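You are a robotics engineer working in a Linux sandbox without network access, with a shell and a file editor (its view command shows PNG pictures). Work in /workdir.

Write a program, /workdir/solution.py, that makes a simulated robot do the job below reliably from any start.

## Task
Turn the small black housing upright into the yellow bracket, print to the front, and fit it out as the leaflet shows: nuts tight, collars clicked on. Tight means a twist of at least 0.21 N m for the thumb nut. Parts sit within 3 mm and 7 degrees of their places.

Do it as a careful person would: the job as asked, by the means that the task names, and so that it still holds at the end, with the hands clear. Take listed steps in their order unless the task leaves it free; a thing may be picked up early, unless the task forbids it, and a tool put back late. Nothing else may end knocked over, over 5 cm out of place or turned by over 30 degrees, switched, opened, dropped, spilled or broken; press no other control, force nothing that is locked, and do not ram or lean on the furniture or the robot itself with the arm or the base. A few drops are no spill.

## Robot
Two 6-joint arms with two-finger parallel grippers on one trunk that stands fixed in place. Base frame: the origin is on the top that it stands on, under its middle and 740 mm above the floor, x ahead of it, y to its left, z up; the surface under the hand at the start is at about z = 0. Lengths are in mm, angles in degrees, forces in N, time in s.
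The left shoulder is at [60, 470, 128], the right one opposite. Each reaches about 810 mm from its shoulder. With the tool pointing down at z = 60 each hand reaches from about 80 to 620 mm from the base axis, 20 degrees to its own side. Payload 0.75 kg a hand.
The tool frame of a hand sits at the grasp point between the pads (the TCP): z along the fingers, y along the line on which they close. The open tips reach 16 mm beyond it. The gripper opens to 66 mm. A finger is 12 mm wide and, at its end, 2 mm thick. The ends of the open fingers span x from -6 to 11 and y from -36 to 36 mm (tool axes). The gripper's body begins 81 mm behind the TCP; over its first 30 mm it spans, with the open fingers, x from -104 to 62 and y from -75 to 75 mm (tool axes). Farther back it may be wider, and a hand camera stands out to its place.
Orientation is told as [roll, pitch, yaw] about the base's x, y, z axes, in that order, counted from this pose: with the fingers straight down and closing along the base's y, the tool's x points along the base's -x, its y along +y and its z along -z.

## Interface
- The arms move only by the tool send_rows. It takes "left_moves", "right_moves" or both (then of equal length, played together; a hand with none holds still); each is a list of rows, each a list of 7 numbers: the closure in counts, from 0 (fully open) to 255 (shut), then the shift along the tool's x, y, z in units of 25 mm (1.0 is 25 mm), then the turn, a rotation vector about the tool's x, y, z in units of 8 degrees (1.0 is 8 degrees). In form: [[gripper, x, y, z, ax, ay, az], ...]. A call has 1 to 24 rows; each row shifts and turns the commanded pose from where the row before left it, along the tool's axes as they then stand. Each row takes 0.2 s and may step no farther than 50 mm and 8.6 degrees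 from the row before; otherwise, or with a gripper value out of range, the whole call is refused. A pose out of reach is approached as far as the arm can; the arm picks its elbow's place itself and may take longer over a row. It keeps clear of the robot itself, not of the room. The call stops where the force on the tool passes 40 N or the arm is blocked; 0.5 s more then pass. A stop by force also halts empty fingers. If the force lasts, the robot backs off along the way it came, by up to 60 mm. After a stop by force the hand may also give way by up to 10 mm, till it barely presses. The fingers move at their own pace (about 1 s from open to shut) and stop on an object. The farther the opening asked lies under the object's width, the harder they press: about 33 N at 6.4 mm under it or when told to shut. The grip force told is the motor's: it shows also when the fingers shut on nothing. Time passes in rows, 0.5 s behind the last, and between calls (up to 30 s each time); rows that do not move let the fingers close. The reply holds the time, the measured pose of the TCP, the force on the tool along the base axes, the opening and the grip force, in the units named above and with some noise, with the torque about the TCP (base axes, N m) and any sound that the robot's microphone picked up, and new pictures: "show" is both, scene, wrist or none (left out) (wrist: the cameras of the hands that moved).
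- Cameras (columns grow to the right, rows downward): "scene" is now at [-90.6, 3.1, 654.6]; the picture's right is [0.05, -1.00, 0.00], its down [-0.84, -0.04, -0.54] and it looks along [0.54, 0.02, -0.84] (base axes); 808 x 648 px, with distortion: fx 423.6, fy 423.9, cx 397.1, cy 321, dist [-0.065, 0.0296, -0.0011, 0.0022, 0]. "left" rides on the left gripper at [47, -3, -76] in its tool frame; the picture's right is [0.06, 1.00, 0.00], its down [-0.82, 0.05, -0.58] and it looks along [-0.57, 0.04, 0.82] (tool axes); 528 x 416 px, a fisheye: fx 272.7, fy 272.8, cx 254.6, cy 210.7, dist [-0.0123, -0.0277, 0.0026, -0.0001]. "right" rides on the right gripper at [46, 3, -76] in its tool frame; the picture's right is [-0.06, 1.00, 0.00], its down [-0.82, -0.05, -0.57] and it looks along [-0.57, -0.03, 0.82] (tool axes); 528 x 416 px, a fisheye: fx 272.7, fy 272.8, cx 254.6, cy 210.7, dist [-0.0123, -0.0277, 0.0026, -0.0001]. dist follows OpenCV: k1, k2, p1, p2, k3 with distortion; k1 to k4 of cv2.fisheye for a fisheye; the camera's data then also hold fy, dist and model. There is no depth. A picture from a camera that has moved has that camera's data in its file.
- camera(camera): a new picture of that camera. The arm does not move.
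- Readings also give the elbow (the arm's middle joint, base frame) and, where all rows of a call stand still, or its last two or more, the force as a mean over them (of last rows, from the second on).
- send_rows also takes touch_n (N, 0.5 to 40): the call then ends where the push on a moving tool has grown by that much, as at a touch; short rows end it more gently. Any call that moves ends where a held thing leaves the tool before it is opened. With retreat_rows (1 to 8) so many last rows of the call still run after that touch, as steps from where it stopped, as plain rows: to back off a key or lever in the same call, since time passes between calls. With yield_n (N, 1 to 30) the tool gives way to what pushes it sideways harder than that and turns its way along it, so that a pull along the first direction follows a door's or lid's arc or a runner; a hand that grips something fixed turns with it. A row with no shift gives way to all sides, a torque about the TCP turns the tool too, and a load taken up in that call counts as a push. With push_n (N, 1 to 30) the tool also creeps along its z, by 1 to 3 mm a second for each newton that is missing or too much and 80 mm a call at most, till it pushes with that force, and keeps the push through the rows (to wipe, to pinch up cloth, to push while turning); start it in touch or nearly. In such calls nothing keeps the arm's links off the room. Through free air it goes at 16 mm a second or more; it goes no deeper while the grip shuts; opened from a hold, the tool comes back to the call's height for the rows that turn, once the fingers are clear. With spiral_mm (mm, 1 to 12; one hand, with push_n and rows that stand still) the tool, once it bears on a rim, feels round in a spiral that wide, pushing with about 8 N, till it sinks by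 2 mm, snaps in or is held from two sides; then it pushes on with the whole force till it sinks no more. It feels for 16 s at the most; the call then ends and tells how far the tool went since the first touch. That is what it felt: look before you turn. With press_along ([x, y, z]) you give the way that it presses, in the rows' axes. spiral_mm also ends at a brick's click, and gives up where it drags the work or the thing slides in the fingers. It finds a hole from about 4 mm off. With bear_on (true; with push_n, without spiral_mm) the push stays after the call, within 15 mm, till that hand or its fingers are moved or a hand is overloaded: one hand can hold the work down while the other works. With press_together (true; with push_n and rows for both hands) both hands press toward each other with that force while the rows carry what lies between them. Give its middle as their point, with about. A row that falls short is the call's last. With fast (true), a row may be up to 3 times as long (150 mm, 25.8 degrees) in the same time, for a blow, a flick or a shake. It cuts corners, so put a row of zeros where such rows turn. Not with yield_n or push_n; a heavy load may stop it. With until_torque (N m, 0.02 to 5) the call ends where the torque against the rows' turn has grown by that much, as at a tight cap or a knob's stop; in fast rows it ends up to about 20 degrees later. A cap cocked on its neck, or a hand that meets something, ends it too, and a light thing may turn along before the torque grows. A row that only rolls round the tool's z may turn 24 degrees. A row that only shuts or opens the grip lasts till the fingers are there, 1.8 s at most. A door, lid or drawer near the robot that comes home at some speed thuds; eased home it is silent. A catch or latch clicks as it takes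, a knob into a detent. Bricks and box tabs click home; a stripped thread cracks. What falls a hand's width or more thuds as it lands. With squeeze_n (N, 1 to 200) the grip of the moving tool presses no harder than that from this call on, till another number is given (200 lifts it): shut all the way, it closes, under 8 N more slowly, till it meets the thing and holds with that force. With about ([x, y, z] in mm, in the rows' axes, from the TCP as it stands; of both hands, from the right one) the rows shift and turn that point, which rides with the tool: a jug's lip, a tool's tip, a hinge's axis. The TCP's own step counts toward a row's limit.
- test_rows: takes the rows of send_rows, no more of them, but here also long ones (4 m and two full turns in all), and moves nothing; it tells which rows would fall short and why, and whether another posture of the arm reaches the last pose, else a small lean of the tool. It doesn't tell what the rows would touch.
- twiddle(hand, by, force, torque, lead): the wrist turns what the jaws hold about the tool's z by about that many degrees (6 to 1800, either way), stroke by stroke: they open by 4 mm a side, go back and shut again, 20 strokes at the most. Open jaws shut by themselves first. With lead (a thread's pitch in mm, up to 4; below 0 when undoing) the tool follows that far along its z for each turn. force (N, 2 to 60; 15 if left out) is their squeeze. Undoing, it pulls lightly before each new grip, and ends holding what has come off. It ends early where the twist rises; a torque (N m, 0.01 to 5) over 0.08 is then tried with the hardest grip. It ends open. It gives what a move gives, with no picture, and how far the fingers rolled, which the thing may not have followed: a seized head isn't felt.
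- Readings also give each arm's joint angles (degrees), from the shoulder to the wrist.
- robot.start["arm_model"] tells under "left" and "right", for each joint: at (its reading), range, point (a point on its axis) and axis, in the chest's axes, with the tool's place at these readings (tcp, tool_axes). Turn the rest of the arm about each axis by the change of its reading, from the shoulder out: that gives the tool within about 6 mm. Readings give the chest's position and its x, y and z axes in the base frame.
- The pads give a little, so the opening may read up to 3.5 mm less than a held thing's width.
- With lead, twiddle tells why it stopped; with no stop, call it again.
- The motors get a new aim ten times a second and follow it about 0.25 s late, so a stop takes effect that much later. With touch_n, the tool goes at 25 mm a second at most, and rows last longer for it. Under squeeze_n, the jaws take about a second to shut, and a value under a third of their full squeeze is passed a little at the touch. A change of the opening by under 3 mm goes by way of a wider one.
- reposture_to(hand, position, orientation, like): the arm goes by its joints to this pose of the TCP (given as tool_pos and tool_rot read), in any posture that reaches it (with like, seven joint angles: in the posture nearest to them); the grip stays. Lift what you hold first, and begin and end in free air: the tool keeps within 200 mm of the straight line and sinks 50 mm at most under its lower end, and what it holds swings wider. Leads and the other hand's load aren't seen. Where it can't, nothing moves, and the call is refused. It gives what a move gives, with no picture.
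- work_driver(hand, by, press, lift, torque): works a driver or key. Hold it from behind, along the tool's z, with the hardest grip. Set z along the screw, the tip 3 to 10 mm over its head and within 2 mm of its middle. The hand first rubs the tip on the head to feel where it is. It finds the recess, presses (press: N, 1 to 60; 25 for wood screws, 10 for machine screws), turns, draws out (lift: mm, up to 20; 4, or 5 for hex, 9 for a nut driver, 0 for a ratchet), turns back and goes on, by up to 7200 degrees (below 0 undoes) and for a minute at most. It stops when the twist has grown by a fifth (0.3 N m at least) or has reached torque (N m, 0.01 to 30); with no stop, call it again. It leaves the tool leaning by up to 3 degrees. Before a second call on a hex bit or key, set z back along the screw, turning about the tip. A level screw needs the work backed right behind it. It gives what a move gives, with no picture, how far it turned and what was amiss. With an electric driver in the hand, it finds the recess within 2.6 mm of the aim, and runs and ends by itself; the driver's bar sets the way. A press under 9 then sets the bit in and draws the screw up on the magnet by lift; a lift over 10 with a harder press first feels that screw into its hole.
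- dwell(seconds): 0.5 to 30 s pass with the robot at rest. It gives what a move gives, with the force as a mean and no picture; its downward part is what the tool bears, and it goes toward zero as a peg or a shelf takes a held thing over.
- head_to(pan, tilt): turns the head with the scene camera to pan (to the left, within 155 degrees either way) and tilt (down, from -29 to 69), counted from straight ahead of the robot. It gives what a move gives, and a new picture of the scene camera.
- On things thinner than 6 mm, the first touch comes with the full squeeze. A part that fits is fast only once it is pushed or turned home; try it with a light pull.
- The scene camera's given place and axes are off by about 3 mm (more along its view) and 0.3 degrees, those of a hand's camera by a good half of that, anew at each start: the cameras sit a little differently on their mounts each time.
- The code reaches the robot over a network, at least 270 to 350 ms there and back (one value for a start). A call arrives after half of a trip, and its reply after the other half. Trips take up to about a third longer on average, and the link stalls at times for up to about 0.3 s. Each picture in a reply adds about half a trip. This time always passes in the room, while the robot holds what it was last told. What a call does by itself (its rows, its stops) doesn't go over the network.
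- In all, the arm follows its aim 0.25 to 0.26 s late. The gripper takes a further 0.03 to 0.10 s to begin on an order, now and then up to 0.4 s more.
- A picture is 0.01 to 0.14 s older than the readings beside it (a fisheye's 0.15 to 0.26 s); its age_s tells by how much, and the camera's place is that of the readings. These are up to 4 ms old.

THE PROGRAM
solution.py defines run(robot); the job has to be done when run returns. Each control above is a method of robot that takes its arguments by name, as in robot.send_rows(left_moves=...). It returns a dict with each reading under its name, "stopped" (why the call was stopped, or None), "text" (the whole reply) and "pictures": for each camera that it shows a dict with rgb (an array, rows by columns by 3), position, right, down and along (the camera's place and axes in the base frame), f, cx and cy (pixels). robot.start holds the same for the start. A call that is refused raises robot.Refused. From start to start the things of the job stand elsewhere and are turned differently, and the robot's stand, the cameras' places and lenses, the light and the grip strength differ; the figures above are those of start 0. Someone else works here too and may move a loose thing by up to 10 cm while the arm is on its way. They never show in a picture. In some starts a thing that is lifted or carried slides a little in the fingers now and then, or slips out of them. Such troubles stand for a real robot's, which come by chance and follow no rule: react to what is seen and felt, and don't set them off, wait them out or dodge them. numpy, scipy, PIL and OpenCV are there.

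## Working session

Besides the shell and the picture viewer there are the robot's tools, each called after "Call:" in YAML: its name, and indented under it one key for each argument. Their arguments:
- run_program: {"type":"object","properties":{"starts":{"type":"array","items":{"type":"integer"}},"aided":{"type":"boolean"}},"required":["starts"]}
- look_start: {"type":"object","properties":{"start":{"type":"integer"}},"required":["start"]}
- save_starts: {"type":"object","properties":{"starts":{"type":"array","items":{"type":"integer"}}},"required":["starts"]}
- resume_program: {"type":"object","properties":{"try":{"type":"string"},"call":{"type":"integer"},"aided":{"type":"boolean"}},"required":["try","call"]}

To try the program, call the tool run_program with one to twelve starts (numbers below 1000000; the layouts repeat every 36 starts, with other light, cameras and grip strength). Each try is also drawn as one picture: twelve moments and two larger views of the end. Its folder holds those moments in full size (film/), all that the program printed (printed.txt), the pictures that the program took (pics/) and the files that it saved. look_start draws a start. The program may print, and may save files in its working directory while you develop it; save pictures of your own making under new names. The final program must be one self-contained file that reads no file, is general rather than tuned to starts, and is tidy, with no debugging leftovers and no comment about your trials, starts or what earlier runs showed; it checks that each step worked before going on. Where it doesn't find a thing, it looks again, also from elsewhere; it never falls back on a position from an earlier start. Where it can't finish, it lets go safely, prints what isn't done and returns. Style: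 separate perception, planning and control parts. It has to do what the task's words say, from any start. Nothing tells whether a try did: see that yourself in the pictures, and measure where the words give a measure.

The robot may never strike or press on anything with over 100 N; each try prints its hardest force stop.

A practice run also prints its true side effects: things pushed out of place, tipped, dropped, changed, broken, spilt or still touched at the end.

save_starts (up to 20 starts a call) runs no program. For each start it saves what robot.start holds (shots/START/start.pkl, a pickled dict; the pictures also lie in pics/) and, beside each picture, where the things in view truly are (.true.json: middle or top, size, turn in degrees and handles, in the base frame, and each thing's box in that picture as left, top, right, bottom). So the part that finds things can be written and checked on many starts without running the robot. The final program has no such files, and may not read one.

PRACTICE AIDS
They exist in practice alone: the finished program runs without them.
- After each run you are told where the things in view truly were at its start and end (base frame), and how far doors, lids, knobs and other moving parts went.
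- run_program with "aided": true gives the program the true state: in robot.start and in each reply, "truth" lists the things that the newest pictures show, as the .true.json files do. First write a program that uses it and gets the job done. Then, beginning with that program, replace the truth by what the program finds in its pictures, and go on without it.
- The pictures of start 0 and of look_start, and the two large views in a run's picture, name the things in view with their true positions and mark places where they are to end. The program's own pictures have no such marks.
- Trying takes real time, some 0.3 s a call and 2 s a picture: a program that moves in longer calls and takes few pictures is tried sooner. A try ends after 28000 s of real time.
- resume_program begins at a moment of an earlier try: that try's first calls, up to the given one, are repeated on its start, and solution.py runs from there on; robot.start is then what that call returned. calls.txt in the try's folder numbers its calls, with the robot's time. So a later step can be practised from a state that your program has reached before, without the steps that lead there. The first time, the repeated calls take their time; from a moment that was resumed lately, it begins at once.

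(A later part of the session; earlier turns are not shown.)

```bash
cd /workdir/dev; ls; wc -l src/*; cat b.sh; cat src/00_head.py src/10_shapes.py src/15_things.py
```

```text
b.sh
ba0.py
base0.py
cal.pkl
cam0.py
exp
fing.py
ja.py
l0.py
m0.jpg
m1.jpg
m2.jpg
models.py
mont.py
off.py
pre.py
sh.py
src
src_v1
t1.py
t10.py
t11.py
t12.py
t13.py
t14.py
t15.py
t16.py
t17.py
t17b.py
t18.py
t19.py
t2.py
t20.py
t21.py
t22.py
t23.py
t24.py
t25.py
t26.py
t27.py
t28.py
t29.py
t3.py
t30.py
t31.py
t32.py
t33.py
t4.py
t5.py
t6.py
t7.py
t8.py
t9.py
tools.py
tr.py
v.jpg
v2.jpg
v2.py
   81 src/00_head.py
   99 src/10_shapes.py
  147 src/15_things.py
  238 src/20_vision.py
   51 src/25_locate.py
  182 src/27_survey.py
   59 src/30_calib.py
  173 src/40_plan.py
  158 src/45_choose.py
  147 src/47_bench.py
  268 src/50_arm.py
  207 src/60_job.py
 1810 total
#!/bin/bash
cd /workdir/dev; cat src/*.py exp/h.py "$@" > /workdir/solution.py; python3 -m py_compile /workdir/solution.py
"""Assemble the cable guide: housing, toe clamps, thumb nuts, spring, slider, spouts and collars.

Lengths are in mm, angles in degrees, poses are 4 x 4 matrices in the base frame.
The file has four parts: geometry, perception, planning and control.
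"""
import copy
import itertools
from dataclasses import dataclass, field

import cv2
import numpy as np
from scipy.spatial import ConvexHull
from scipy.spatial.transform import Rotation

# ======================================================================================
# Geometry: poses and the shapes of the things
# ======================================================================================

UP = np.array([0.0, 0.0, 1.0])


def unit(v):
    v = np.asarray(v, float)
    return v / (np.linalg.norm(v, axis=-1, keepdims=True) + 1e-12)


def turn(vector):
    """Rotation matrix of a rotation vector."""
    return cv2.Rodrigues(np.radians(np.asarray(vector, float)))[0]


def turn_vector(matrix):
    return Rotation.from_matrix(matrix).as_rotvec(degrees=True)


def pose(position=(0, 0, 0), rotation=np.eye(3)):
    out = np.eye(4)
    out[:3, :3], out[:3, 3] = rotation, position
    return out


def inverse(frame):
    return pose(-frame[:3, :3].T @ frame[:3, 3], frame[:3, :3].T)


def carry(frame, points):
    """Points given in a frame, in the frame's parent."""
    return np.asarray(points, float) @ frame[:3, :3].T + frame[:3, 3]


def shifted(frame, by):
    return pose(frame[:3, 3] + by, frame[:3, :3])


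def nudge(step, pivot):
    """Rigid motion of a shift step[:3] and a turn step[3:] about a pivot."""
    rotation = turn(step[3:])
    return pose(pivot + step[:3] - rotation @ pivot, rotation)


def difference(goal, start):
    """Shift and turn, along the base axes, that lead from one pose to another."""
    return np.r_[goal[:3, 3] - start[:3, 3], turn_vector(goal[:3, :3] @ start[:3, :3].T)]


def displaced(frame, step):
    return pose(frame[:3, 3] + step[:3], turn(step[3:]) @ frame[:3, :3])


def heading(vector):
    return float(np.degrees(np.arctan2(vector[1], vector[0])))


def angle_between(a, b):
    return float(np.degrees(np.arccos(np.clip(unit(a) @ unit(b), -1, 1))))


def wrapped(angle):
    return (angle + 180) % 360 - 180


# Typical colours of the surfaces. Only their differences across an edge are used.
COLOURS = {
    'table': (175, 163, 138), 'shade': (80, 72, 56), 'hole': (12, 12, 12), 'finger': (26, 24, 22),
    'yellow': (190, 148, 18),
    'black': (48, 48, 50),
    'orange': (215, 70, 32), 'orange side': (140, 42, 18),
    'brass': (165, 138, 55), 'brass side': (120, 88, 25), 'thread': (55, 38, 12),
    'green': (50, 140, 65), 'green side': (28, 80, 34),
    'white': (235, 230, 222), 'white side': (165, 160, 148),
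    'steel': (150, 150, 152), 'steel side': (105, 103, 98),
    'grey': (125, 127, 133), 'grey side': (66, 66, 66),
}
SURFACE = {name: index for index, name in enumerate(COLOURS)}


class Solid:
    """Convex body between two matching outlines; the faces that look along `face` have the colour `top`."""

    def __init__(self, lower, upper, top, side=None, face=UP):
        lower, upper = np.asarray(lower, float), np.asarray(upper, float)
        self.corners = np.vstack([lower, upper])
        planes = np.unique(np.round(ConvexHull(self.corners).equations, 6), axis=0)
        self.normals, self.offsets = planes[:, :3], planes[:, 3]
        side = side or (top + ' side' if top + ' side' in SURFACE else top)
        self.surfaces = np.where(self.normals @ face > 0.6, SURFACE[top], SURFACE[side])
        self.edges = [(a, b) for ring in (lower, upper) for a, b in zip(ring, np.roll(ring, 1, 0))]
        self.edges += list(zip(lower, upper))
        self.centre = (self.corners.min(0) + self.corners.max(0)) / 2
        self.radius = np.linalg.norm(self.corners - self.centre, axis=1).max()

    def cast(self, origin, rays):
        """Indices of the rays that hit, with the distance and the surface met."""
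        to_centre = self.centre - origin
        near = np.flatnonzero((rays @ to_centre) ** 2 > to_centre @ to_centre - self.radius ** 2)
        slope = rays[near] @ self.normals.T
        reach = -(self.normals @ origin + self.offsets) / np.where(np.abs(slope) < 1e-9, 1e-9, slope)
        entry = np.where(slope < -1e-9, reach, -np.inf)
        depth = entry.max(1)
        hit = (depth > 0) & (depth < np.where(slope >= -1e-9, reach, np.inf).min(1))
        return near[hit], depth[hit], self.surfaces[entry[hit].argmax(1)]

    def distance(self, points):
        """A lower bound of the distance to points, negative inside."""
        return (points @ self.normals.T + self.offsets).max(1)


class Shape:
    """Union of solids, with sample points along their edges; the true edges may lie `rough` off these."""

    def __init__(self, solids, spacing, rough=0.0):
        self.solids, self.rough = solids, rough
        points, tangents = [], []
        for a, b in (edge for solid in solids for edge in solid.edges):
            length = np.linalg.norm(b - a)
            if length > 0.3:
                count = max(1, round(length / spacing))
                points.append(a + np.outer((np.arange(count) + 0.5) / count, b - a))
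                tangents.append(np.tile((b - a) / length, (count, 1)))
        self.points, self.tangents = np.vstack(points), np.vstack(tangents)

    def around(self, middle, radius):
        """The same shape with only the sample points near a place."""
        part, near = copy.copy(self), np.linalg.norm(self.points - middle, axis=1) < radius
        part.points, part.tangents = self.points[near], self.tangents[near]
        return part


def prism(outline, low, high, top, side=None):
    return Solid([(x, y, low) for x, y in outline], [(x, y, high) for x, y in outline], top, side)


def rectangle(x0, x1, y0, y1):
    return [(x0, y0), (x1, y0), (x1, y1), (x0, y1)]


def arc(x, y, radius, start=0, end=360, count=32):
    angles = np.radians(np.linspace(start, end, count, endpoint=end - start < 360))
    return list(zip(x + radius * np.cos(angles), y + radius * np.sin(angles)))


def rounded(x0, x1, y0, y1, radius):
    corners = rectangle(x0 + radius, x1 - radius, y0 + radius, y1 - radius)
    return [point for n, (x, y) in enumerate(corners) for point in arc(x, y, radius, 180 + 90 * n, 270 + 90 * n, 3)]


def cylinder(radius, low, high, top, side=None, y=0.0, x=0.0):
    return prism(arc(x, y, radius, count=32 if radius > 6 else 16), low, high, top, side)


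def spot(radius, height, colour, y=0.0, x=0.0):
    """A round mark on a top face, such as the mouth of a hole."""
    return cylinder(radius, height - 0.1, height + radius * 0.002 + 0.02 / radius, colour, colour, y, x)


def slab(outline, front, back, top, side=None):
    """Prism along x with an outline in y and z; the face to the front has the colour `top`."""
    return Solid([(front, y, z) for y, z in outline], [(back, y, z) for y, z in outline], top, side, (-1, 0, 0))


# The bracket's frame: origin under its middle, FRONT toward -x. The housing's frame: origin in the
# middle of its underside, print toward -x, tall tower toward +y.
POCKET_FLOOR = 12.0
WALL_TOP = 52.0
PEDESTAL_TOP = 60.6
STUD_Y, STUD_TOP = 105.1, 89.6
TALL_MOUTH = np.array([0.0, 30.0, 174.0])
SHORT_MOUTH = np.array([0.0, -30.0, 118.4])
CLAMP_HOLE = 18.0
FINGER_TIP = 16.0
TIP = np.array([3.0, 0.0, FINGER_TIP])  # the middle between the finger tips, in the tool frame
FULL_OPENING = 66.0
CAMERA, SIGHT = np.array([47.0, 0.0, -76.0]), np.array([-0.57, 0.0, 0.82])  # roughly, in the tool frame


def bracket_shape():
    solids = [prism(rectangle(-50, 50, -135, 135), 2.5, 12.2, 'yellow')]
    for s in (-1, 1):
        solids += [prism(rectangle(-15.6, 15.6, s * 66, s * 122.1), 12.2, PEDESTAL_TOP, 'yellow'),
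                   prism(rectangle(-24.4, 24.4, s * 52, s * 64.6), 12.2, WALL_TOP, 'yellow'),
                   prism(rectangle(s * 20.4, s * 24.4, -52, 52), 12.2, WALL_TOP - 0.1, 'yellow'),
                   cylinder(3.65, PEDESTAL_TOP, STUD_TOP, 'steel', 'steel', y=s * STUD_Y)]
        for t in (-1, 1):
            solids += [spot(4.5, 12.2, 'steel', s * 120, t * 36.4),
                       prism(rectangle(t * 12, t * 15.7, s * 67.4, s * 78.2), PEDESTAL_TOP, 65, 'yellow')]
    return Shape(solids, 4)


def housing_shape():
    wide, thick = 49.5, 18.7
    belly = arc(wide - 5.5, 5.5, 5.5, 270, 360, 4) + rectangle(-wide, wide, 0, 84.3)[2:] + arc(35 - wide, 35, 35, 180, 270, 9)
    solids = [slab(belly, -thick, thick, 'black'),
              prism(rounded(-thick, thick, 10.7, wide, 2.5), 84.3, 159.8, 'black'),
              prism(rounded(-thick, thick, -wide, -10.7, 2.5), 84.3, 104.1, 'black'),
              slab(rectangle(-63.5, 63.5, 39.8, 47.3), -8.5, 8.5, 'black'),
              slab(rectangle(-40.1, 38.9, 46, 78.8), -thick - 0.02, 0.1 - thick, 'orange', 'orange')]
    for _, y, z in (TALL_MOUTH, SHORT_MOUTH):
        solids += [cylinder(15.4, z - 14.3, z, 'black', y=y), spot(11.45, z, 'hole', y)]
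    for s, z in ((1, 63), (1, 91), (1, 142), (-1, 63), (-1, 91)):
        solids.append(slab(rectangle(s * (wide - 1), s * (wide + 1.8), z - 6, z + 6), -7.3, 7.3, 'orange', 'orange'))
    return Shape(solids, 3)


def foot_plates(shoulders):
    return Shape([prism(arc(x, y, 109.7, 22.5, 382.5, 8), 0, 10.4, 'black') for x, y, _ in shoulders], 6)


def robot_shape(shoulders):
    """The post of the scene camera and the feet of the arms."""
    solids = [cylinder(50, 0, 45, 'grey'), cylinder(42, 45, 85, 'grey'),
              Solid([(x, y, 85) for x, y in arc(-4, 0, 25, count=12)], [(x, y, 600) for x, y in arc(-131, 0, 25, count=12)], 'grey')]
    for x, y, _ in shoulders:
        solids += [cylinder(72, 10, 80, 'black', y=y, x=x), cylinder(58, 80, 160, 'black', y=y, x=x),
                   prism(rectangle(x - 240, x - 50, y - 52, y + 52), 0, 80, 'black')]
    return Shape(solids + foot_plates(shoulders).solids, 50)


def finger_shape(opening):
    """Both fingers in the tool frame."""
    solids = []
    for s in (-1, 1):
        def at(x, y, z):
            return x, s * (opening / 2 + y), z
        solids += [Solid([at(8.3, 0.5, FINGER_TIP), at(-1.7, 0.5, FINGER_TIP), at(-1.7, 2.2, FINGER_TIP), at(8.3, 2.2, FINGER_TIP)],
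                         [at(20.3, 5, -45), at(-25, 7.3, -45), at(-25, 29.5, -45), at(20.3, 29.5, -45)], 'finger'),
                   prism(rectangle(-25, 25, s * (opening / 2 + 7.5), s * (opening / 2 + 45)), -75, -45, 'finger')]
    return Shape(solids, 3)


def ring_shape(radius, height, bore, colour, inside):
    return Shape([cylinder(radius, 0, height, colour), spot(bore, height, inside)], 3)


STANDING, LYING, HEAD_DOWN = (0, 0, 0), (0, 90, 0), (0, 180, 0)


@dataclass(frozen=True, eq=False)
class Kind:
    """A sort of thing. Its frame has the origin in the middle of its underside."""
    name: str
    colour: str
    shape: Shape
    height: float
    radius: float              # of a circle round it, seen from above
    width: float = 0.0         # between the fingers
    grip: tuple = (0, 0, 0)    # the point that the finger tips go to
    round: bool = True
    rests: tuple = (STANDING,)  # the ways it may rest on the table, as turns from the way it is fitted
    depth_doubt: float = 1.2   # how well its size in a hand's picture tells its distance
    face: Shape = None         # the part of it that shows its colour, if not all of it does

    @property
    def middle(self):
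        return self.height / 2 * UP

    def resting(self, rest, place=(0, 0)):
        """Its pose on the table, with its middle over a place."""
        rotation = turn(rest)
        lowest = 0.0 if rest == STANDING else min((solid.corners @ rotation[2]).min() for solid in self.shape.solids)
        return pose([*(place[:2] - (rotation @ self.middle)[:2]), -lowest], rotation)


# The leaflet stands like a tent. Its frame: origin under the middle of its lower front edge, print toward -x.
LEAFLET = Kind('leaflet', 'paper', Shape([Solid([(x, y, 0) for x, y in rectangle(0, 193, -210, 210)],
                                                [(x, y, 265) for x, y in rectangle(132, 138, -210, 210)], 'white')], 10), 0, 230, round=False)
BRACKET = Kind('bracket', 'yellow', bracket_shape(), STUD_TOP, 144, round=False)
HOUSING = Kind('housing', 'black', housing_shape(), 174, 64, 41.5, (0, 30, 128), round=False,
               rests=(STANDING, LYING, (0, -90, 0), (-96.9, 0, 0), (103.8, 0, 0)))
CLAMP = Kind('toe clamp', 'grey', Shape([prism(rectangle(-34, 34, -11, 11), 0, 12, 'steel', 'shade'),
                                         spot(5.4, 12, 'hole', x=CLAMP_HOLE)], 2), 12, 36, 22, (16, 0, 4), round=False,
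             face=Shape([prism(rectangle(-34, 34, -11, 11), 9, 12, 'steel')], 10))
NUT = Kind('thumb nut', 'yellow', Shape([cylinder(8, 0, 6, 'brass'), cylinder(14.6, 6, 16, 'brass'), spot(4.6, 16, 'thread')], 3, rough=0.4),
           16, 15, 30, (0, 0, 4), rests=(STANDING, LYING, HEAD_DOWN), depth_doubt=3.0)
SPRING = Kind('spring', 'green', ring_shape(10.2, 45, 6.5, 'green', 'green side'), 45, 11, 21, (0, 0, 32), rests=(STANDING, LYING))
SLIDER = Kind('slider', 'grey', ring_shape(11, 14, 6, 'white', 'white side'), 14, 11, 22, (0, 0, 7.5), rests=(STANDING, LYING))
SPOUT = Kind('hose spout', 'grey', Shape([cylinder(11, 0, 14, 'grey'), cylinder(15.5, 14, 17, 'grey'), cylinder(10.2, 17, 50, 'grey'),
                                          spot(7, 50, 'hole')], 3, rough=0.2), 50, 16, 20, (0, 0, 30), rests=(STANDING, (0, 99.1, 0)))
COLLAR = Kind('collar', 'orange', ring_shape(20, 20.5, 11.4, 'orange', 'orange side'), 20.5, 20, 40, (0, 0, 8),
              rests=(STANDING, LYING, HEAD_DOWN))


@dataclass(eq=False)
class Thing:
    kind: Kind
    pose: np.ndarray

    @property
    def body(self):
        return self.kind.shape, self.pose

    @property
    def middle(self):
        return carry(self.pose, self.kind.middle)

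    @property
    def top(self):
        return max(carry(self.pose, solid.corners)[:, 2].max() for solid in self.kind.shape.solids)

    @property
    def spins_freely(self):
        """Whether it looks the same however it is turned on the table."""
        return self.kind.round and abs(self.pose[2, 2]) > 0.9

    def turned(self, angle):
        return Thing(self.kind, nudge(np.r_[0, 0, 0, angle * UP], self.middle) @ self.pose)
```

```bash
cd /workdir/dev; cat src/20_vision.py src/25_locate.py
```

```text
# ======================================================================================
# Perception
# ======================================================================================

def tone(rgb):
    """Brightness, redness and yellowness."""
    r, g, b = np.moveaxis(np.asarray(rgb, np.float32), -1, 0)
    total = (r + g + b + 30) / 3
    return np.stack([total / 300, (r - g) / total, (0.3 * r + 0.7 * g - b) / total], -1)


PAINT = np.array(list(COLOURS.values()), float)
SHINY = [SURFACE['steel'], SURFACE['steel side'], SURFACE['brass']]


class Picture:
    """A camera picture with its lens and its pose."""

    def __init__(self, data):
        self.rgb = np.asarray(data['rgb'])
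        left, _, right = np.linalg.svd(np.column_stack([data['right'], data['down'], data['along']]))
        self.pose = pose(data['position'], left @ right)
        self.focal = np.array([data['f'], data.get('fy', data['f'])])
        self.middle = np.array([data['cx'], data['cy']])
        self.k = np.r_[data.get('dist', ()), np.zeros(5)]
        self.fisheye = data.get('model') == 'fisheye'
        self.smooth = cv2.GaussianBlur(self.rgb.astype(np.float32), (0, 0), 0.6)
        self.tone = tone(self.smooth)

    def project(self, points):
        local = carry(inverse(self.pose), points)
        k = self.k
        if self.fisheye:
            off_axis = np.hypot(local[..., 0], local[..., 1]) + 1e-9
            angle = np.minimum(np.arctan2(off_axis, local[..., 2]), 1.5)
            return local[..., :2] * (angle * self._bulge(angle) / off_axis)[..., None] * self.focal + self.middle
        return self._distort(local[..., :2] / np.maximum(local[..., 2:], 1.0)) * self.focal + self.middle

    def _bulge(self, angle):
        return np.polyval([*self.k[3::-1], 1.0], angle ** 2)

    def _distort(self, flat):
        k1, k2, p1, p2, k3 = self.k[:5]
        x, y = flat[..., 0], flat[..., 1]
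        r2 = x * x + y * y
        gain = 1 + r2 * (k1 + r2 * (k2 + r2 * k3))
        return np.stack([x * gain + 2 * p1 * x * y + p2 * (r2 + 2 * x * x),
                         y * gain + p1 * (r2 + 2 * y * y) + 2 * p2 * x * y], -1)

    def rays(self, pixels):
        seen = (np.asarray(pixels, float) - self.middle) / self.focal
        if self.fisheye:
            radius = np.linalg.norm(seen, axis=-1, keepdims=True) + 1e-9
            angle = radius
            for _ in range(12):
                angle = np.minimum(radius / self._bulge(angle), 1.5)
            local = np.concatenate([seen / radius * np.sin(angle), np.cos(angle)], -1)
        else:
            flat = seen
            for _ in range(8):
                flat = flat + seen - self._distort(flat)
            local = unit(np.concatenate([flat, np.ones_like(flat[..., :1])], -1))
        return local @ self.pose[:3, :3].T

    def on_plane(self, pixels, height):
        rays, eye = self.rays(pixels), self.pose[:3, 3]
        return eye + rays * ((height - eye[2]) / rays[..., 2:])

    def shows(self, pixels, margin=4):
        height, width = self.rgb.shape[:2]
        inside = np.all((pixels > margin) & (pixels < np.array([width, height]) - 1 - margin), -1)
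        if self.fisheye:
            inside &= np.linalg.norm((pixels - self.middle) / self.focal, axis=-1) < 0.92
        return inside

    @staticmethod
    def sample(image, pixels):
        grid = np.asarray(pixels, np.float32)
        return cv2.remap(image, grid[..., 0], grid[..., 1], cv2.INTER_LINEAR, borderMode=cv2.BORDER_REPLICATE)


def surfaces_met(eye, rays, bodies):
    """The surface that each ray meets first, and the index of its body (-1 for the table)."""
    depth = np.full(len(rays), np.inf)
    surface = np.full(len(rays), SURFACE['table'])
    owner = np.full(len(rays), -1)
    for number, (shape, frame) in enumerate(bodies):
        origin, local = carry(inverse(frame), eye), rays @ frame[:3, :3]
        for solid in shape.solids:
            index, distance, met = solid.cast(origin, local)
            nearer = distance < depth[index]
            index = index[nearer]
            depth[index], surface[index], owner[index] = distance[nearer], met[nearer], number
    return surface, owner


@dataclass
class Outline:
    """Edge points that should be visible, with their picture normals and the change of tone across them."""
    points: np.ndarray
    normals: np.ndarray
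    change: np.ndarray  # direction in which the tone changes across the edge
    gauge: np.ndarray   # weights of red, green and blue that measure this change, 1 when in full
    shiny: np.ndarray   # whether one side is metal, which may be the brighter or the darker
    body: np.ndarray


def visible_outline(picture, bodies, others, clear=3.0):
    """The edges of `bodies` that part two different surfaces, as far as no other body hides them."""
    points = np.vstack([carry(frame, shape.points) for shape, frame in bodies])
    tangents = np.vstack([shape.tangents @ frame[:3, :3].T for shape, frame in bodies])
    body = np.concatenate([np.full(len(shape.points), n) for n, (shape, _) in enumerate(bodies)])
    pixels = picture.project(points)
    along = picture.project(points + 0.5 * tangents) - pixels
    normals = unit(along) @ np.array([[0.0, 1.0], [-1.0, 0.0]])
    eye, everything = picture.pose[:3, 3], list(bodies) + list(others)

    def probe(index, offsets):
        spots = pixels[index] + np.multiply.outer(offsets, normals[index])
        surface, owner = surfaces_met(eye, picture.rays(spots.reshape(-1, 2)), everything)
        return surface.reshape(len(offsets), -1), owner.reshape(len(offsets), -1)

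    keep = np.flatnonzero(picture.shows(pixels) & (np.linalg.norm(along, axis=1) > 0.05))
    close, owner = probe(keep, [-0.03, 0.03])
    parts = (close[0] != close[1]) & np.any(owner == body[keep], 0)
    keep, close = keep[parts], close[:, parts]
    wide, _ = probe(keep, [-1.2, 1.2, -clear, clear])
    plain = np.all(wide[:2] == close, 0)
    plain &= np.all(wide != SURFACE['finger'], 0) | np.any(close == SURFACE['finger'], 0) & (clear == 0)
    keep, close = keep[plain], close[:, plain]
    change = tone(PAINT[close[1]]) - tone(PAINT[close[0]])
    shiny = np.isin(close, SHINY).any(0) & (np.abs(change[:, 0]) < 0.2)
    change[shiny, 0] = 0.12
    middle = PAINT[close].mean(0)
    gauge = np.einsum('nkc,nc->nk', tone(middle[:, None] + np.eye(3)) - tone(middle)[:, None], unit(change))
    gauge /= np.linalg.norm(change, axis=1, keepdims=True) + 0.1
    return Outline(points[keep], normals[keep], unit(change), gauge, shiny, body[keep])


def edge_strength(picture, outline, spots, span, pick=slice(None)):
    """How much the picture changes at `spots` (point, trial, 2) in the way that each edge should; 1 is in full."""
    def across(image, distance):
        step = distance * outline.normals[pick, None, :]
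        return picture.sample(image, spots + step) - picture.sample(image, spots - step)

    shiny = outline.shiny[pick]
    amount = np.einsum('ntc,nc->nt', across(picture.smooth, span), outline.gauge[pick])
    seen = across(picture.tone, max(span, 1.6))
    darker = np.minimum(across(picture.tone[..., 0], span), 0) * shiny[:, None]
    amount -= 1800 * darker * outline.gauge[pick].mean(1, keepdims=True).clip(0)
    seen[shiny, :, 0] = np.abs(seen[shiny, :, 0])
    agreement = np.einsum('ntc,nc->nt', unit(seen), outline.change[pick])
    return np.maximum(amount, 0) * np.clip(2.5 * agreement - 0.75, 0, 1)


def best_shift(picture, outline, reach):
    """The shift of the whole outline, in pixels, that lays it best on the picture's edges."""
    pick = np.linspace(0, len(outline.points) - 1, min(len(outline.points), 160)).astype(int)
    steps = np.arange(-reach, reach + 0.1, 2.0 if reach > 12 else 1.0)
    shifts = np.stack(np.meshgrid(steps, steps), -1).reshape(-1, 2)
    strength = edge_strength(picture, outline, picture.project(outline.points[pick])[:, None, :] + shifts, 2.5, pick)
    score = (strength / (strength + 0.3)).mean(0)
    return shifts[np.argmax(score * (1 - 0.15 * (shifts ** 2).sum(1) / reach ** 2))]


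def nearest_edges(picture, pixels, outline, reach):
    """For each outline point, the offset of its edge along the normal and that edge's weight."""
    offsets = np.arange(-reach - 0.5, reach + 0.6, 0.5)
    spots = pixels[:, None, :] + offsets[:, None] * outline.normals[:, None, :]
    strength = edge_strength(picture, outline, spots, 0.9)
    before, here, after = strength[:, :-2], strength[:, 1:-1], strength[:, 2:]
    quality = ((here >= before) & (here > after)) * here ** 2 / (here ** 2 + 0.1 ** 2)
    best = np.argmax(quality * np.abs(here) ** 0.4 * np.exp(-0.4 * (offsets[1:-1] / reach) ** 2), 1)
    row = np.arange(len(best))
    before, here, after = before[row, best], here[row, best], after[row, best]
    fine = 0.25 * (after - before) / np.maximum(2 * here - before - after, 1e-6)
    return offsets[1:-1][best] + np.clip(fine, -0.25, 0.25), quality[row, best]


@dataclass
class Fit:
    motion: np.ndarray       # takes the bodies from where they were thought to be to where they are seen
    score: float             # share of the expected edges that the picture shows
    count: int               # number of expected edge points
    information: np.ndarray  # what the edges tell of the shift and turn about the pivot
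    evidence: np.ndarray     # the information times the shift and turn that the edges alone would give
    step: np.ndarray         # the motion as a shift and a turn about the pivot


def fit_edges(picture, bodies, others, pivot, spread, search=0, reaches=(6, 4, 2.5, 2), clear=3.0, depth_doubt=0.0, start=np.zeros(6)):
    """Moves the bodies, as one, onto their edges in the picture.

    `spread` is the prior uncertainty (deviations or a covariance) of the shift and turn about `pivot`,
    `search` how many pixels off the bodies may be at first, and `depth_doubt` how well at best their
    apparent size tells their distance.
    """
    pivot = np.asarray(pivot, float)
    sight = np.r_[depth_doubt * unit(pivot - picture.pose[:3, 3]), 0, 0, 0]
    spread = np.asarray(spread, float)
    prior = np.linalg.inv(spread if spread.ndim == 2 else np.diag(spread ** 2))
    step, information, score, count = start, np.zeros((6, 6)), 0.0, 0
    rough = max(shape.rough for shape, _ in bodies)

    def pixels_and_slopes(points):
        here = picture.project(carry(nudge(step, pivot), points))
        return here, np.stack([(picture.project(carry(nudge(step + 0.01 * axis, pivot), points)) - here) / 0.01
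                               for axis in np.eye(6)], -1)

    for reach in ([None] if search else []) + list(reaches):
        motion = nudge(step, pivot)
        outline = visible_outline(picture, [(shape, motion @ frame) for shape, frame in bodies], others, clear)
        count = len(outline.points)
        if count < 10:
            return Fit(motion, 0.0, count, np.zeros((6, 6)), np.zeros(6), step)
        points = carry(inverse(motion), outline.points)
        pixels, slopes = pixels_and_slopes(points)
        if reach is None:
            slopes = slopes.reshape(-1, 6)
            wanted = np.tile(best_shift(picture, outline, search), count)
            step = step + np.linalg.solve(slopes.T @ slopes / count + prior, slopes.T @ wanted / count)
            continue
        offsets, quality = nearest_edges(picture, pixels, outline, reach)
        slopes = np.einsum('nc,ncp->np', outline.normals, slopes)
        change = np.zeros(6)
        for width in np.geomspace(reach, max(0.6, reach / 5), 6):
            weights = quality / (1 + ((offsets - slopes @ change) / width) ** 2) ** 2
            weights *= min(1.0, 100 / count) / max(0.5, width) ** 2
            information = slopes.T @ (weights[:, None] * slopes)
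            change = np.linalg.solve(information + prior, slopes.T @ (weights * offsets) - prior @ step)
        step = step + change
        near = np.abs(offsets - slopes @ change) < 1.2 + rough * np.linalg.norm(slopes[:, :3], axis=1)
        score = float(np.mean(np.minimum(1, 2 * quality) * near))
    soften = np.linalg.inv(np.eye(6) + information @ np.outer(sight, sight))
    information, evidence = soften @ information, soften @ (information + prior) @ step
    step = np.linalg.solve(information + prior, evidence)
    return Fit(nudge(step, pivot), score, count, information, evidence, step)


def fit_resting(picture, thing, others, search):
    """Fits a thing that rests on the table; its height is left a little free, for the camera's is not sure."""
    spread = [1 + search / 4, 1 + search / 4, 1.5, 0.3, 0.3, 0.01 if thing.spins_freely else 3.0]
    return fit_edges(picture, [thing.body], others, thing.middle, spread, search, depth_doubt=1.5 * thing.kind.depth_doubt)


def fit_held(picture, kind, in_hand, others):
    """The pose in the hand of a thing that may have slid along the fingers or turned about their line, and its score."""
    axes = np.kron(np.eye(2), picture.tool[:3, :3])
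    snug, loose = np.array([1.0, 0.3, 1.0, 0.5, 1.5, 0.5]), np.array([3, 0.4, 4, 0.7, 6, 0.7])
    best = (-np.inf, in_hand, 0.0)
    for angle, spread in [(0, snug)] + [(angle, loose) for angle in (0, 10, -10, 20, -20, 32, -32, 45, -45)]:
        start = picture.tool @ nudge(np.r_[0, 0, 0, 0, angle, 0], TIP / 2) @ in_hand
        fit = fit_edges(picture, [(kind.shape, start)], others, carry(picture.tool, TIP / 2),
                        axes @ np.diag(spread ** 2) @ axes.T, search=4 * spread[2], depth_doubt=kind.depth_doubt)
        strain = np.linalg.norm(axes.T @ fit.step / spread)
        merit = fit.score - 0.05 * max(0, strain - 2) - 0.002 * abs(angle) - 0.04 * (spread is loose)
        if merit > best[0]:
            best = (merit, inverse(picture.tool) @ fit.motion @ start, fit.score)
        if merit > 0.55:
            break
    return best[1:]


def fit_fingers(picture, opening, doubt):
    """Fits the open fingers in a picture whose pose is given in the tool frame."""
    fingers, best = [(finger_shape(opening), pose())], None
    starts = itertools.product((0, -3, 3), repeat=3) if doubt[1, 1] > 1 else [(0, 0, 0)]
    for start in sorted(starts, key=np.linalg.norm):
        fit = fit_edges(picture, fingers, [], TIP, doubt, clear=0, start=np.r_[start, 0, 0, 0])
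        best = fit if best is None or fit.score > best.score else best
        if best.score > 0.75:
            break
    return best


def correct_scene_camera(picture, shoulders):
    """Corrects the scene camera's pose by the arms' foot plates in its picture."""
    fit = fit_edges(picture, [(foot_plates(shoulders), pose())], [(robot_shape(shoulders), pose([0, 0, -0.1]))], picture.pose[:3, 3],
                    [3, 3, 5, 0.3, 0.3, 0.3], search=8)
    if fit.score > 0.5:
        picture.pose = inverse(fit.motion) @ picture.pose


def fit_tower(picture, housing, side, others):
    """Fits the top of the tower on one side of the housing, which has some play in the bracket."""
    mouth = TALL_MOUTH if side > 0 else SHORT_MOUTH
    return fit_edges(picture, [(HOUSING.shape.around(mouth, 36), housing.pose)], others, carry(housing.pose, mouth),
                     [1.5, 1.5, 0.3, 0.1, 0.1, 0.7], search=6, reaches=(3, 2.5, 2))
```

```bash
cd /workdir/dev; cat src/27_survey.py src/30_calib.py
```

```text
def ramp(values, low, high):
    return np.clip((values - low) / (high - low), 0, 1)


class TopView:
    """A picture laid onto the table's plane, in which each thing shows as its shadow from the camera.

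    Colours are judged against the table's own, which takes out the light and the shade.
    """
    CELL = 1.5
    CORNER, SIZE = np.array([-150.0, -600.0]), np.array([580, 800])

    def __init__(self, picture, fixed):
        self.picture, self.eye = picture, picture.pose[:3, 3]
        places = self.CORNER + self.CELL * np.moveaxis(np.indices(self.SIZE), 0, -1)
        pixels = picture.project(np.dstack([places, np.zeros(self.SIZE)]))
        self.free = np.float32(picture.shows(pixels) & (np.linalg.norm(places - self.eye[:2], axis=-1) < 3 * self.eye[2]))
        for body in fixed:
            self.cover(body)
        rgb = picture.sample(picture.smooth, pixels)
        bare = (self.free > 0) & (np.abs(places - [280, 0]) < [240, 440]).all(-1)
        self.table = np.median(rgb[bare] if bare.any() else rgb.reshape(-1, 3), 0)
        self.colours = self.classify(rgb)
        self.colours['paper'] = cv2.morphologyEx(self.colours['white'], cv2.MORPH_CLOSE, np.ones((41, 41)))

    def classify(self, rgb):
        """For each colour, how surely the samples have it."""
        r, g, b = np.moveaxis(np.log((rgb + 8) / (self.table + 8)), -1, 0)
        light, red, blue = (r + g + b) / 3, r - g, b - (r + g) / 2
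        orange, green = ramp(red, 0.3, 0.5), ramp(-red, 0.25, 0.45)
        grey = ramp(blue, 0.05, 0.12) * (1 - green)
        return {'orange': orange, 'green': green, 'yellow': ramp(-blue, 0.25, 0.45) * (1 - orange), 'grey': grey,
                'white': grey * ramp(light, -0.05, 0.1), 'black': np.maximum(ramp(-light, 0.6, 0.85) * (1 - green), orange)}

    def shadow(self, body):
        """The outlines of a body's solids, in cells."""
        shape, frame = body
        for solid in shape.solids:
            corners = carry(frame, solid.corners) - self.eye
            flat = self.eye[:2] + corners[:, :2] * self.eye[2] / np.maximum(-corners[:, 2:], 0.06 * self.eye[2])
            yield ((flat - self.CORNER) / self.CELL)[:, ::-1]

    @staticmethod
    def paint(image, outlines, value, margin=0):
        for outline in outlines:
            hull = cv2.convexHull(np.int32(outline * 16))
            cv2.fillConvexPoly(image, hull, value, cv2.LINE_8, 4)
            if margin:
                cv2.polylines(image, [hull], True, value, 2 * margin, cv2.LINE_8, 4)

    def cover(self, body, margin=3):
        """Leaves what a body hides out of the search."""
        self.paint(self.free, self.shadow(body), 0, margin)

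    def shows(self, points):
        cells = np.clip((points[:, :2] - self.CORNER) / self.CELL, 0, self.SIZE - 1).astype(int)
        return self.free[cells[:, 0], cells[:, 1]] > 0

    def visible_share(self, thing):
        inside = np.zeros_like(self.free)
        self.paint(inside, self.shadow(thing.body), 1)
        return (inside * self.free).sum() / max(inside.sum(), 1)

    @staticmethod
    def _window(image, corner, size):
        return cv2.warpAffine(image, np.float32([[1, 0, -corner[0]], [0, 1, -corner[1]]]), tuple(size), flags=cv2.INTER_NEAREST)

    def match(self, thing, reach):
        """Shifts a thing by up to `reach` onto a patch of its colour. Returns how well the two agree, and the thing."""
        outlines = list(self.shadow((thing.kind.face or thing.kind.shape, thing.pose)))
        corners = np.clip(np.vstack(outlines), -40, self.SIZE[::-1] + 40)
        rim, reach = int(np.clip(0.15 * np.ptp(corners, axis=0).min(), 4, 10)), int(reach / self.CELL)
        low = np.floor(corners.min(0)).astype(int) - rim
        size = np.ceil(corners.max(0)).astype(int) + rim - low
        inside = np.zeros(size[::-1], np.float32)
        self.paint(inside, [outline - low for outline in outlines], 1)
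        around = cv2.dilate(inside, np.ones((2 * rim + 1,) * 2)) - inside
        free = self._window(self.free, low - reach, size + 2 * reach)
        colour = self._window(self.colours[thing.kind.colour], low - reach, size + 2 * reach) * free
        common = cv2.matchTemplate(colour, inside, cv2.TM_CCORR)
        union = cv2.matchTemplate(0.25 + 0.75 * free, inside, cv2.TM_CCORR) + cv2.matchTemplate(colour + 0.12 * (1 - free), around, cv2.TM_CCORR)
        score = common / (union + 1)
        best = np.unravel_index(np.argmax(score), score.shape)
        shift = (np.array(best) - reach) * self.CELL * max(0.2, 1 - thing.middle[2] / self.eye[2])
        return float(score[best]), Thing(thing.kind, shifted(thing.pose, [*shift, 0]))

    def settle(self, thing, reach, turns=(0,)):
        """The place and turn near a thing's that match best, found first roughly and then finely."""
        for angles in (turns, (0, -3, 3, -6, 6), (0, -1.5, 1.5)):
            score, thing = max((self.match(thing.turned(angle), reach) for angle in angles[:1 if thing.spins_freely else None]),
                               key=lambda trial: trial[0])
            reach = 6 + thing.kind.radius / 8
        if thing.kind is CLAMP:
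            thing = min(thing, thing.turned(180), key=self._light_at_hole)
        return score, thing

    def _light_at_hole(self, clamp):
        points = carry(clamp.pose, [(x, y, CLAMP.height) for x, y in arc(CLAMP_HOLE, 0, 2.5, count=8)])
        return self.picture.sample(self.picture.smooth, self.picture.project(points)[None]).mean()

    def patches(self, colour, radius):
        """Middle and half the extent of each patch of a colour that suits a thing's radius, the largest first."""
        mask = cv2.morphologyEx(np.uint8(self.colours[colour] * self.free > 0.5), cv2.MORPH_OPEN, np.ones((3, 3)))
        _, _, stats, middles = cv2.connectedComponentsWithStats(mask)
        extents, areas = self.CELL * stats[:, 2:4].max(1) / 2, self.CELL ** 2 * stats[:, 4]
        whole = (stats[:, :2] > 0).all(1) & (stats[:, :2] + stats[:, 2:4] < self.SIZE[::-1]).all(1) | (colour == 'paper')
        return [(tuple(self.CORNER + self.CELL * middles[n, ::-1]), extents[n]) for n in 1 + np.argsort(-areas[1:])
                if whole[n] and areas[n] > 0.7 * radius ** 2 and extents[n] < 50 + 3 * radius]

    def explain(self, kinds, place, extent):
        """The thing that best explains a patch, and its score. A part is more likely standing, as it was laid out."""
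        options = []
        for kind in kinds:
            for rest in (rest for rest in kind.rests if rest != HEAD_DOWN):
                height = Thing(kind, kind.resting(rest)).middle[2]
                under = place + (self.eye[:2] - place) * height / max(self.eye[2], 2 * height)
                turns = range(-45, 46, 15) if kind in (BRACKET, LEAFLET) else range(0, 360, 15)
                score, thing = self.settle(Thing(kind, kind.resting(rest, under)), 8 + 0.6 * extent, turns)
                options.append((score - (0.15 if kind.height < 25 else 0.05) * (kind.round and rest != STANDING), thing))
        return max(options, key=lambda option: option[0])

    def find(self, wanted, known=()):
        """At most the things that `wanted` lists by their kinds, which have one colour. Known things are tried first."""
        wanted, found, trials = list(wanted), [], {}

        def accept(options, least):
            for score, thing in sorted(options, key=lambda option: -option[0]):
                if score > least and thing.kind in wanted:
                    wanted.remove(thing.kind)
                    found.append(thing)
                    self.cover(thing.body, margin=2)

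        accept([self.settle(thing, 10) for thing in known], 0.75)
        while wanted and (fresh := [patch for patch in self.patches(wanted[0].colour, min(kind.radius for kind in wanted))
                                    if patch[0] not in trials]):
            score, thing = trials[fresh[0][0]] = self.explain(set(wanted), *fresh[0])
            log('   patch', np.array(fresh[0][0]), thing.kind.name, round(score, 2))
            if score > 0.6:
                self.cover(thing.body, margin=2)
            if score > 0.8 and len(wanted) == 1:
                break
        accept(trials.values(), 0.55)
        return found


def find_bracket(view):
    for bracket in view.find([BRACKET]):
        fit = fit_edges(view.picture, [bracket.body], [], bracket.pose[:3, 3], [10, 10, 0.01, 0.01, 0.01, 3], reaches=(4, 3, 2, 1.5))
        return Thing(BRACKET, fit.motion @ bracket.pose)
    return None


def locate(picture, thing, others, any_rest):
    """Where a hand's picture shows a thing that was thought to rest near a pose, or None.

    Its colour tells roughly where it is, its edges tell exactly, and also which way up if that is in doubt.
    """
    kind, guesses, search = thing.kind, [thing], 18
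    if kind is not HOUSING and thing.pose[2, 3] < kind.height + 5:
        view, search = TopView(picture, others), 5
        trials = [view.settle(thing, 40, range(-45, 46, 15))]
        trials += [view.settle(Thing(kind, kind.resting(rest, trials[0][1].middle)), 20, range(0, 360, 15)) for rest in kind.rests * any_rest]
        log('   silhouettes', [round(score, 2) for score, _ in trials])
        guesses = [guess for score, guess in trials if score > max(0.5, max(trial[0] for trial in trials) - 0.15)]
    fits = [(fit_resting(picture, guess, others, search), guess) for guess in guesses]
    log('   edges', [(round(fit.score, 2), fit.count, fit.step) for fit, _ in fits])
    fit, guess = max(fits, key=lambda pair: pair[0].score, default=(None, None))
    return Thing(kind, fit.motion @ guess.pose) if fit and fit.score > (0.25 if search == 5 else 0.4) else None


def shows_in_bore(picture, kind, mouth):
    """Whether the spring or the slider is seen down in a tower."""
    def colours(radii):
        points = [mouth + [x, y, 0] for radius in radii for x, y in arc(0, 0, radius)]
        return picture.sample(picture.smooth, picture.project(points)[None])[0] + 8

    inside, rim = colours((3, 5, 7, 9)), np.median(colours((13, 14)), 0)
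    if kind is SPRING:
        return np.percentile(inside[:, 1] / inside[:, 0], 75) > 1.25 * rim[1] / rim[0]
    return np.percentile(inside.sum(1), 85) > 1.4 * rim.sum()


class PoseError:
    """Kalman filter for how far a tool truly lies from its reading.

    The error is linear in offsets, scale errors and sag of the joints, an offset of the whole arm and one of
    the tool; the rest is a local term that fades with the distance from the last observation.
    """
    SPREAD = np.r_[0.8, 0.8, 1.0, 2.0, 2.0, 2.0,  [0.5] * 6,  0.2, 0.4, 0.3, 0.6,  3.0, 3.0, 2.0,  1.0, 1.0, 1.0, 0.5, 0.5, 0.5,
                   0.7, 0.7, 0.7, 0.15, 0.15, 0.15]
    USUAL_JOINTS = np.array([60.0, 20.0, 70.0, 0.0, 80.0, 0.0])

    def __init__(self, linkage):
        self.linkage = linkage
        self.state = np.zeros(len(self.SPREAD))
        self.covariance = np.diag(self.SPREAD ** 2)
        self.last_seen = pose()

    def _fading(self, reading):
        step = difference(reading, self.last_seen)
        return np.exp(-np.linalg.norm(step[:3]) / 150 - np.linalg.norm(step[3:]) / 90)

    def _terms(self, reading):
        posture, tcp = self.linkage.posture(reading), reading[:3, 3]
        joints = np.vstack([np.radians(np.cross(posture.axes, tcp - posture.points)).T, posture.axes.T])
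        _, shoulder, elbow, wrist = posture.points[:4]
        weights = (((shoulder + elbow) / 2, 8, 1), ((elbow + wrist) / 2, 8, 2), (wrist + 0.35 * (tcp - wrist), 9, 4))
        torques = [sum(np.cross(place - posture.points[j], -weight * UP) @ posture.axes[j] / 1000
                       for place, weight, last in weights if j <= last) for j in range(1, 5)]
        usual = self.USUAL_JOINTS * [-np.sign(shoulder[1]), 1, 1, 1, 1, 1]
        return np.hstack([joints, joints * np.radians(posture.joints - usual), joints[:, 1:5] * torques, np.eye(6)[:, :3],
                          np.kron(np.eye(2), reading[:3, :3]), np.eye(6)])

    def _carried_to(self, reading):
        keep = np.r_[np.ones(len(self.state) - 6), np.full(6, self._fading(reading))]
        return keep * self.state, self.covariance * np.outer(keep, keep) + np.diag((1 - keep ** 2) * self.SPREAD ** 2)

    def true(self, reading):
        return displaced(reading, self._terms(reading) @ self._carried_to(reading)[0])

    def reading(self, true):
        reading = true
        for _ in range(2):
            reading = displaced(reading, difference(true, self.true(reading)))
        return reading

    def doubt(self, reading):
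        """Covariance of the true pose."""
        terms = self._terms(reading)
        return terms @ self._carried_to(reading)[1] @ terms.T

    def learn(self, reading, information, evidence, noise):
        """Takes in that the true pose lies off the estimate by x, where information @ x = evidence."""
        terms = self._terms(reading)
        state, covariance = self._carried_to(reading)
        soften = np.linalg.inv(np.eye(6) + information @ np.diag(np.square(noise)))
        self.covariance = np.linalg.inv(np.linalg.inv(covariance) + terms.T @ soften @ information @ terms)
        self.state = state + self.covariance @ terms.T @ soften @ evidence
        self.last_seen = reading
```

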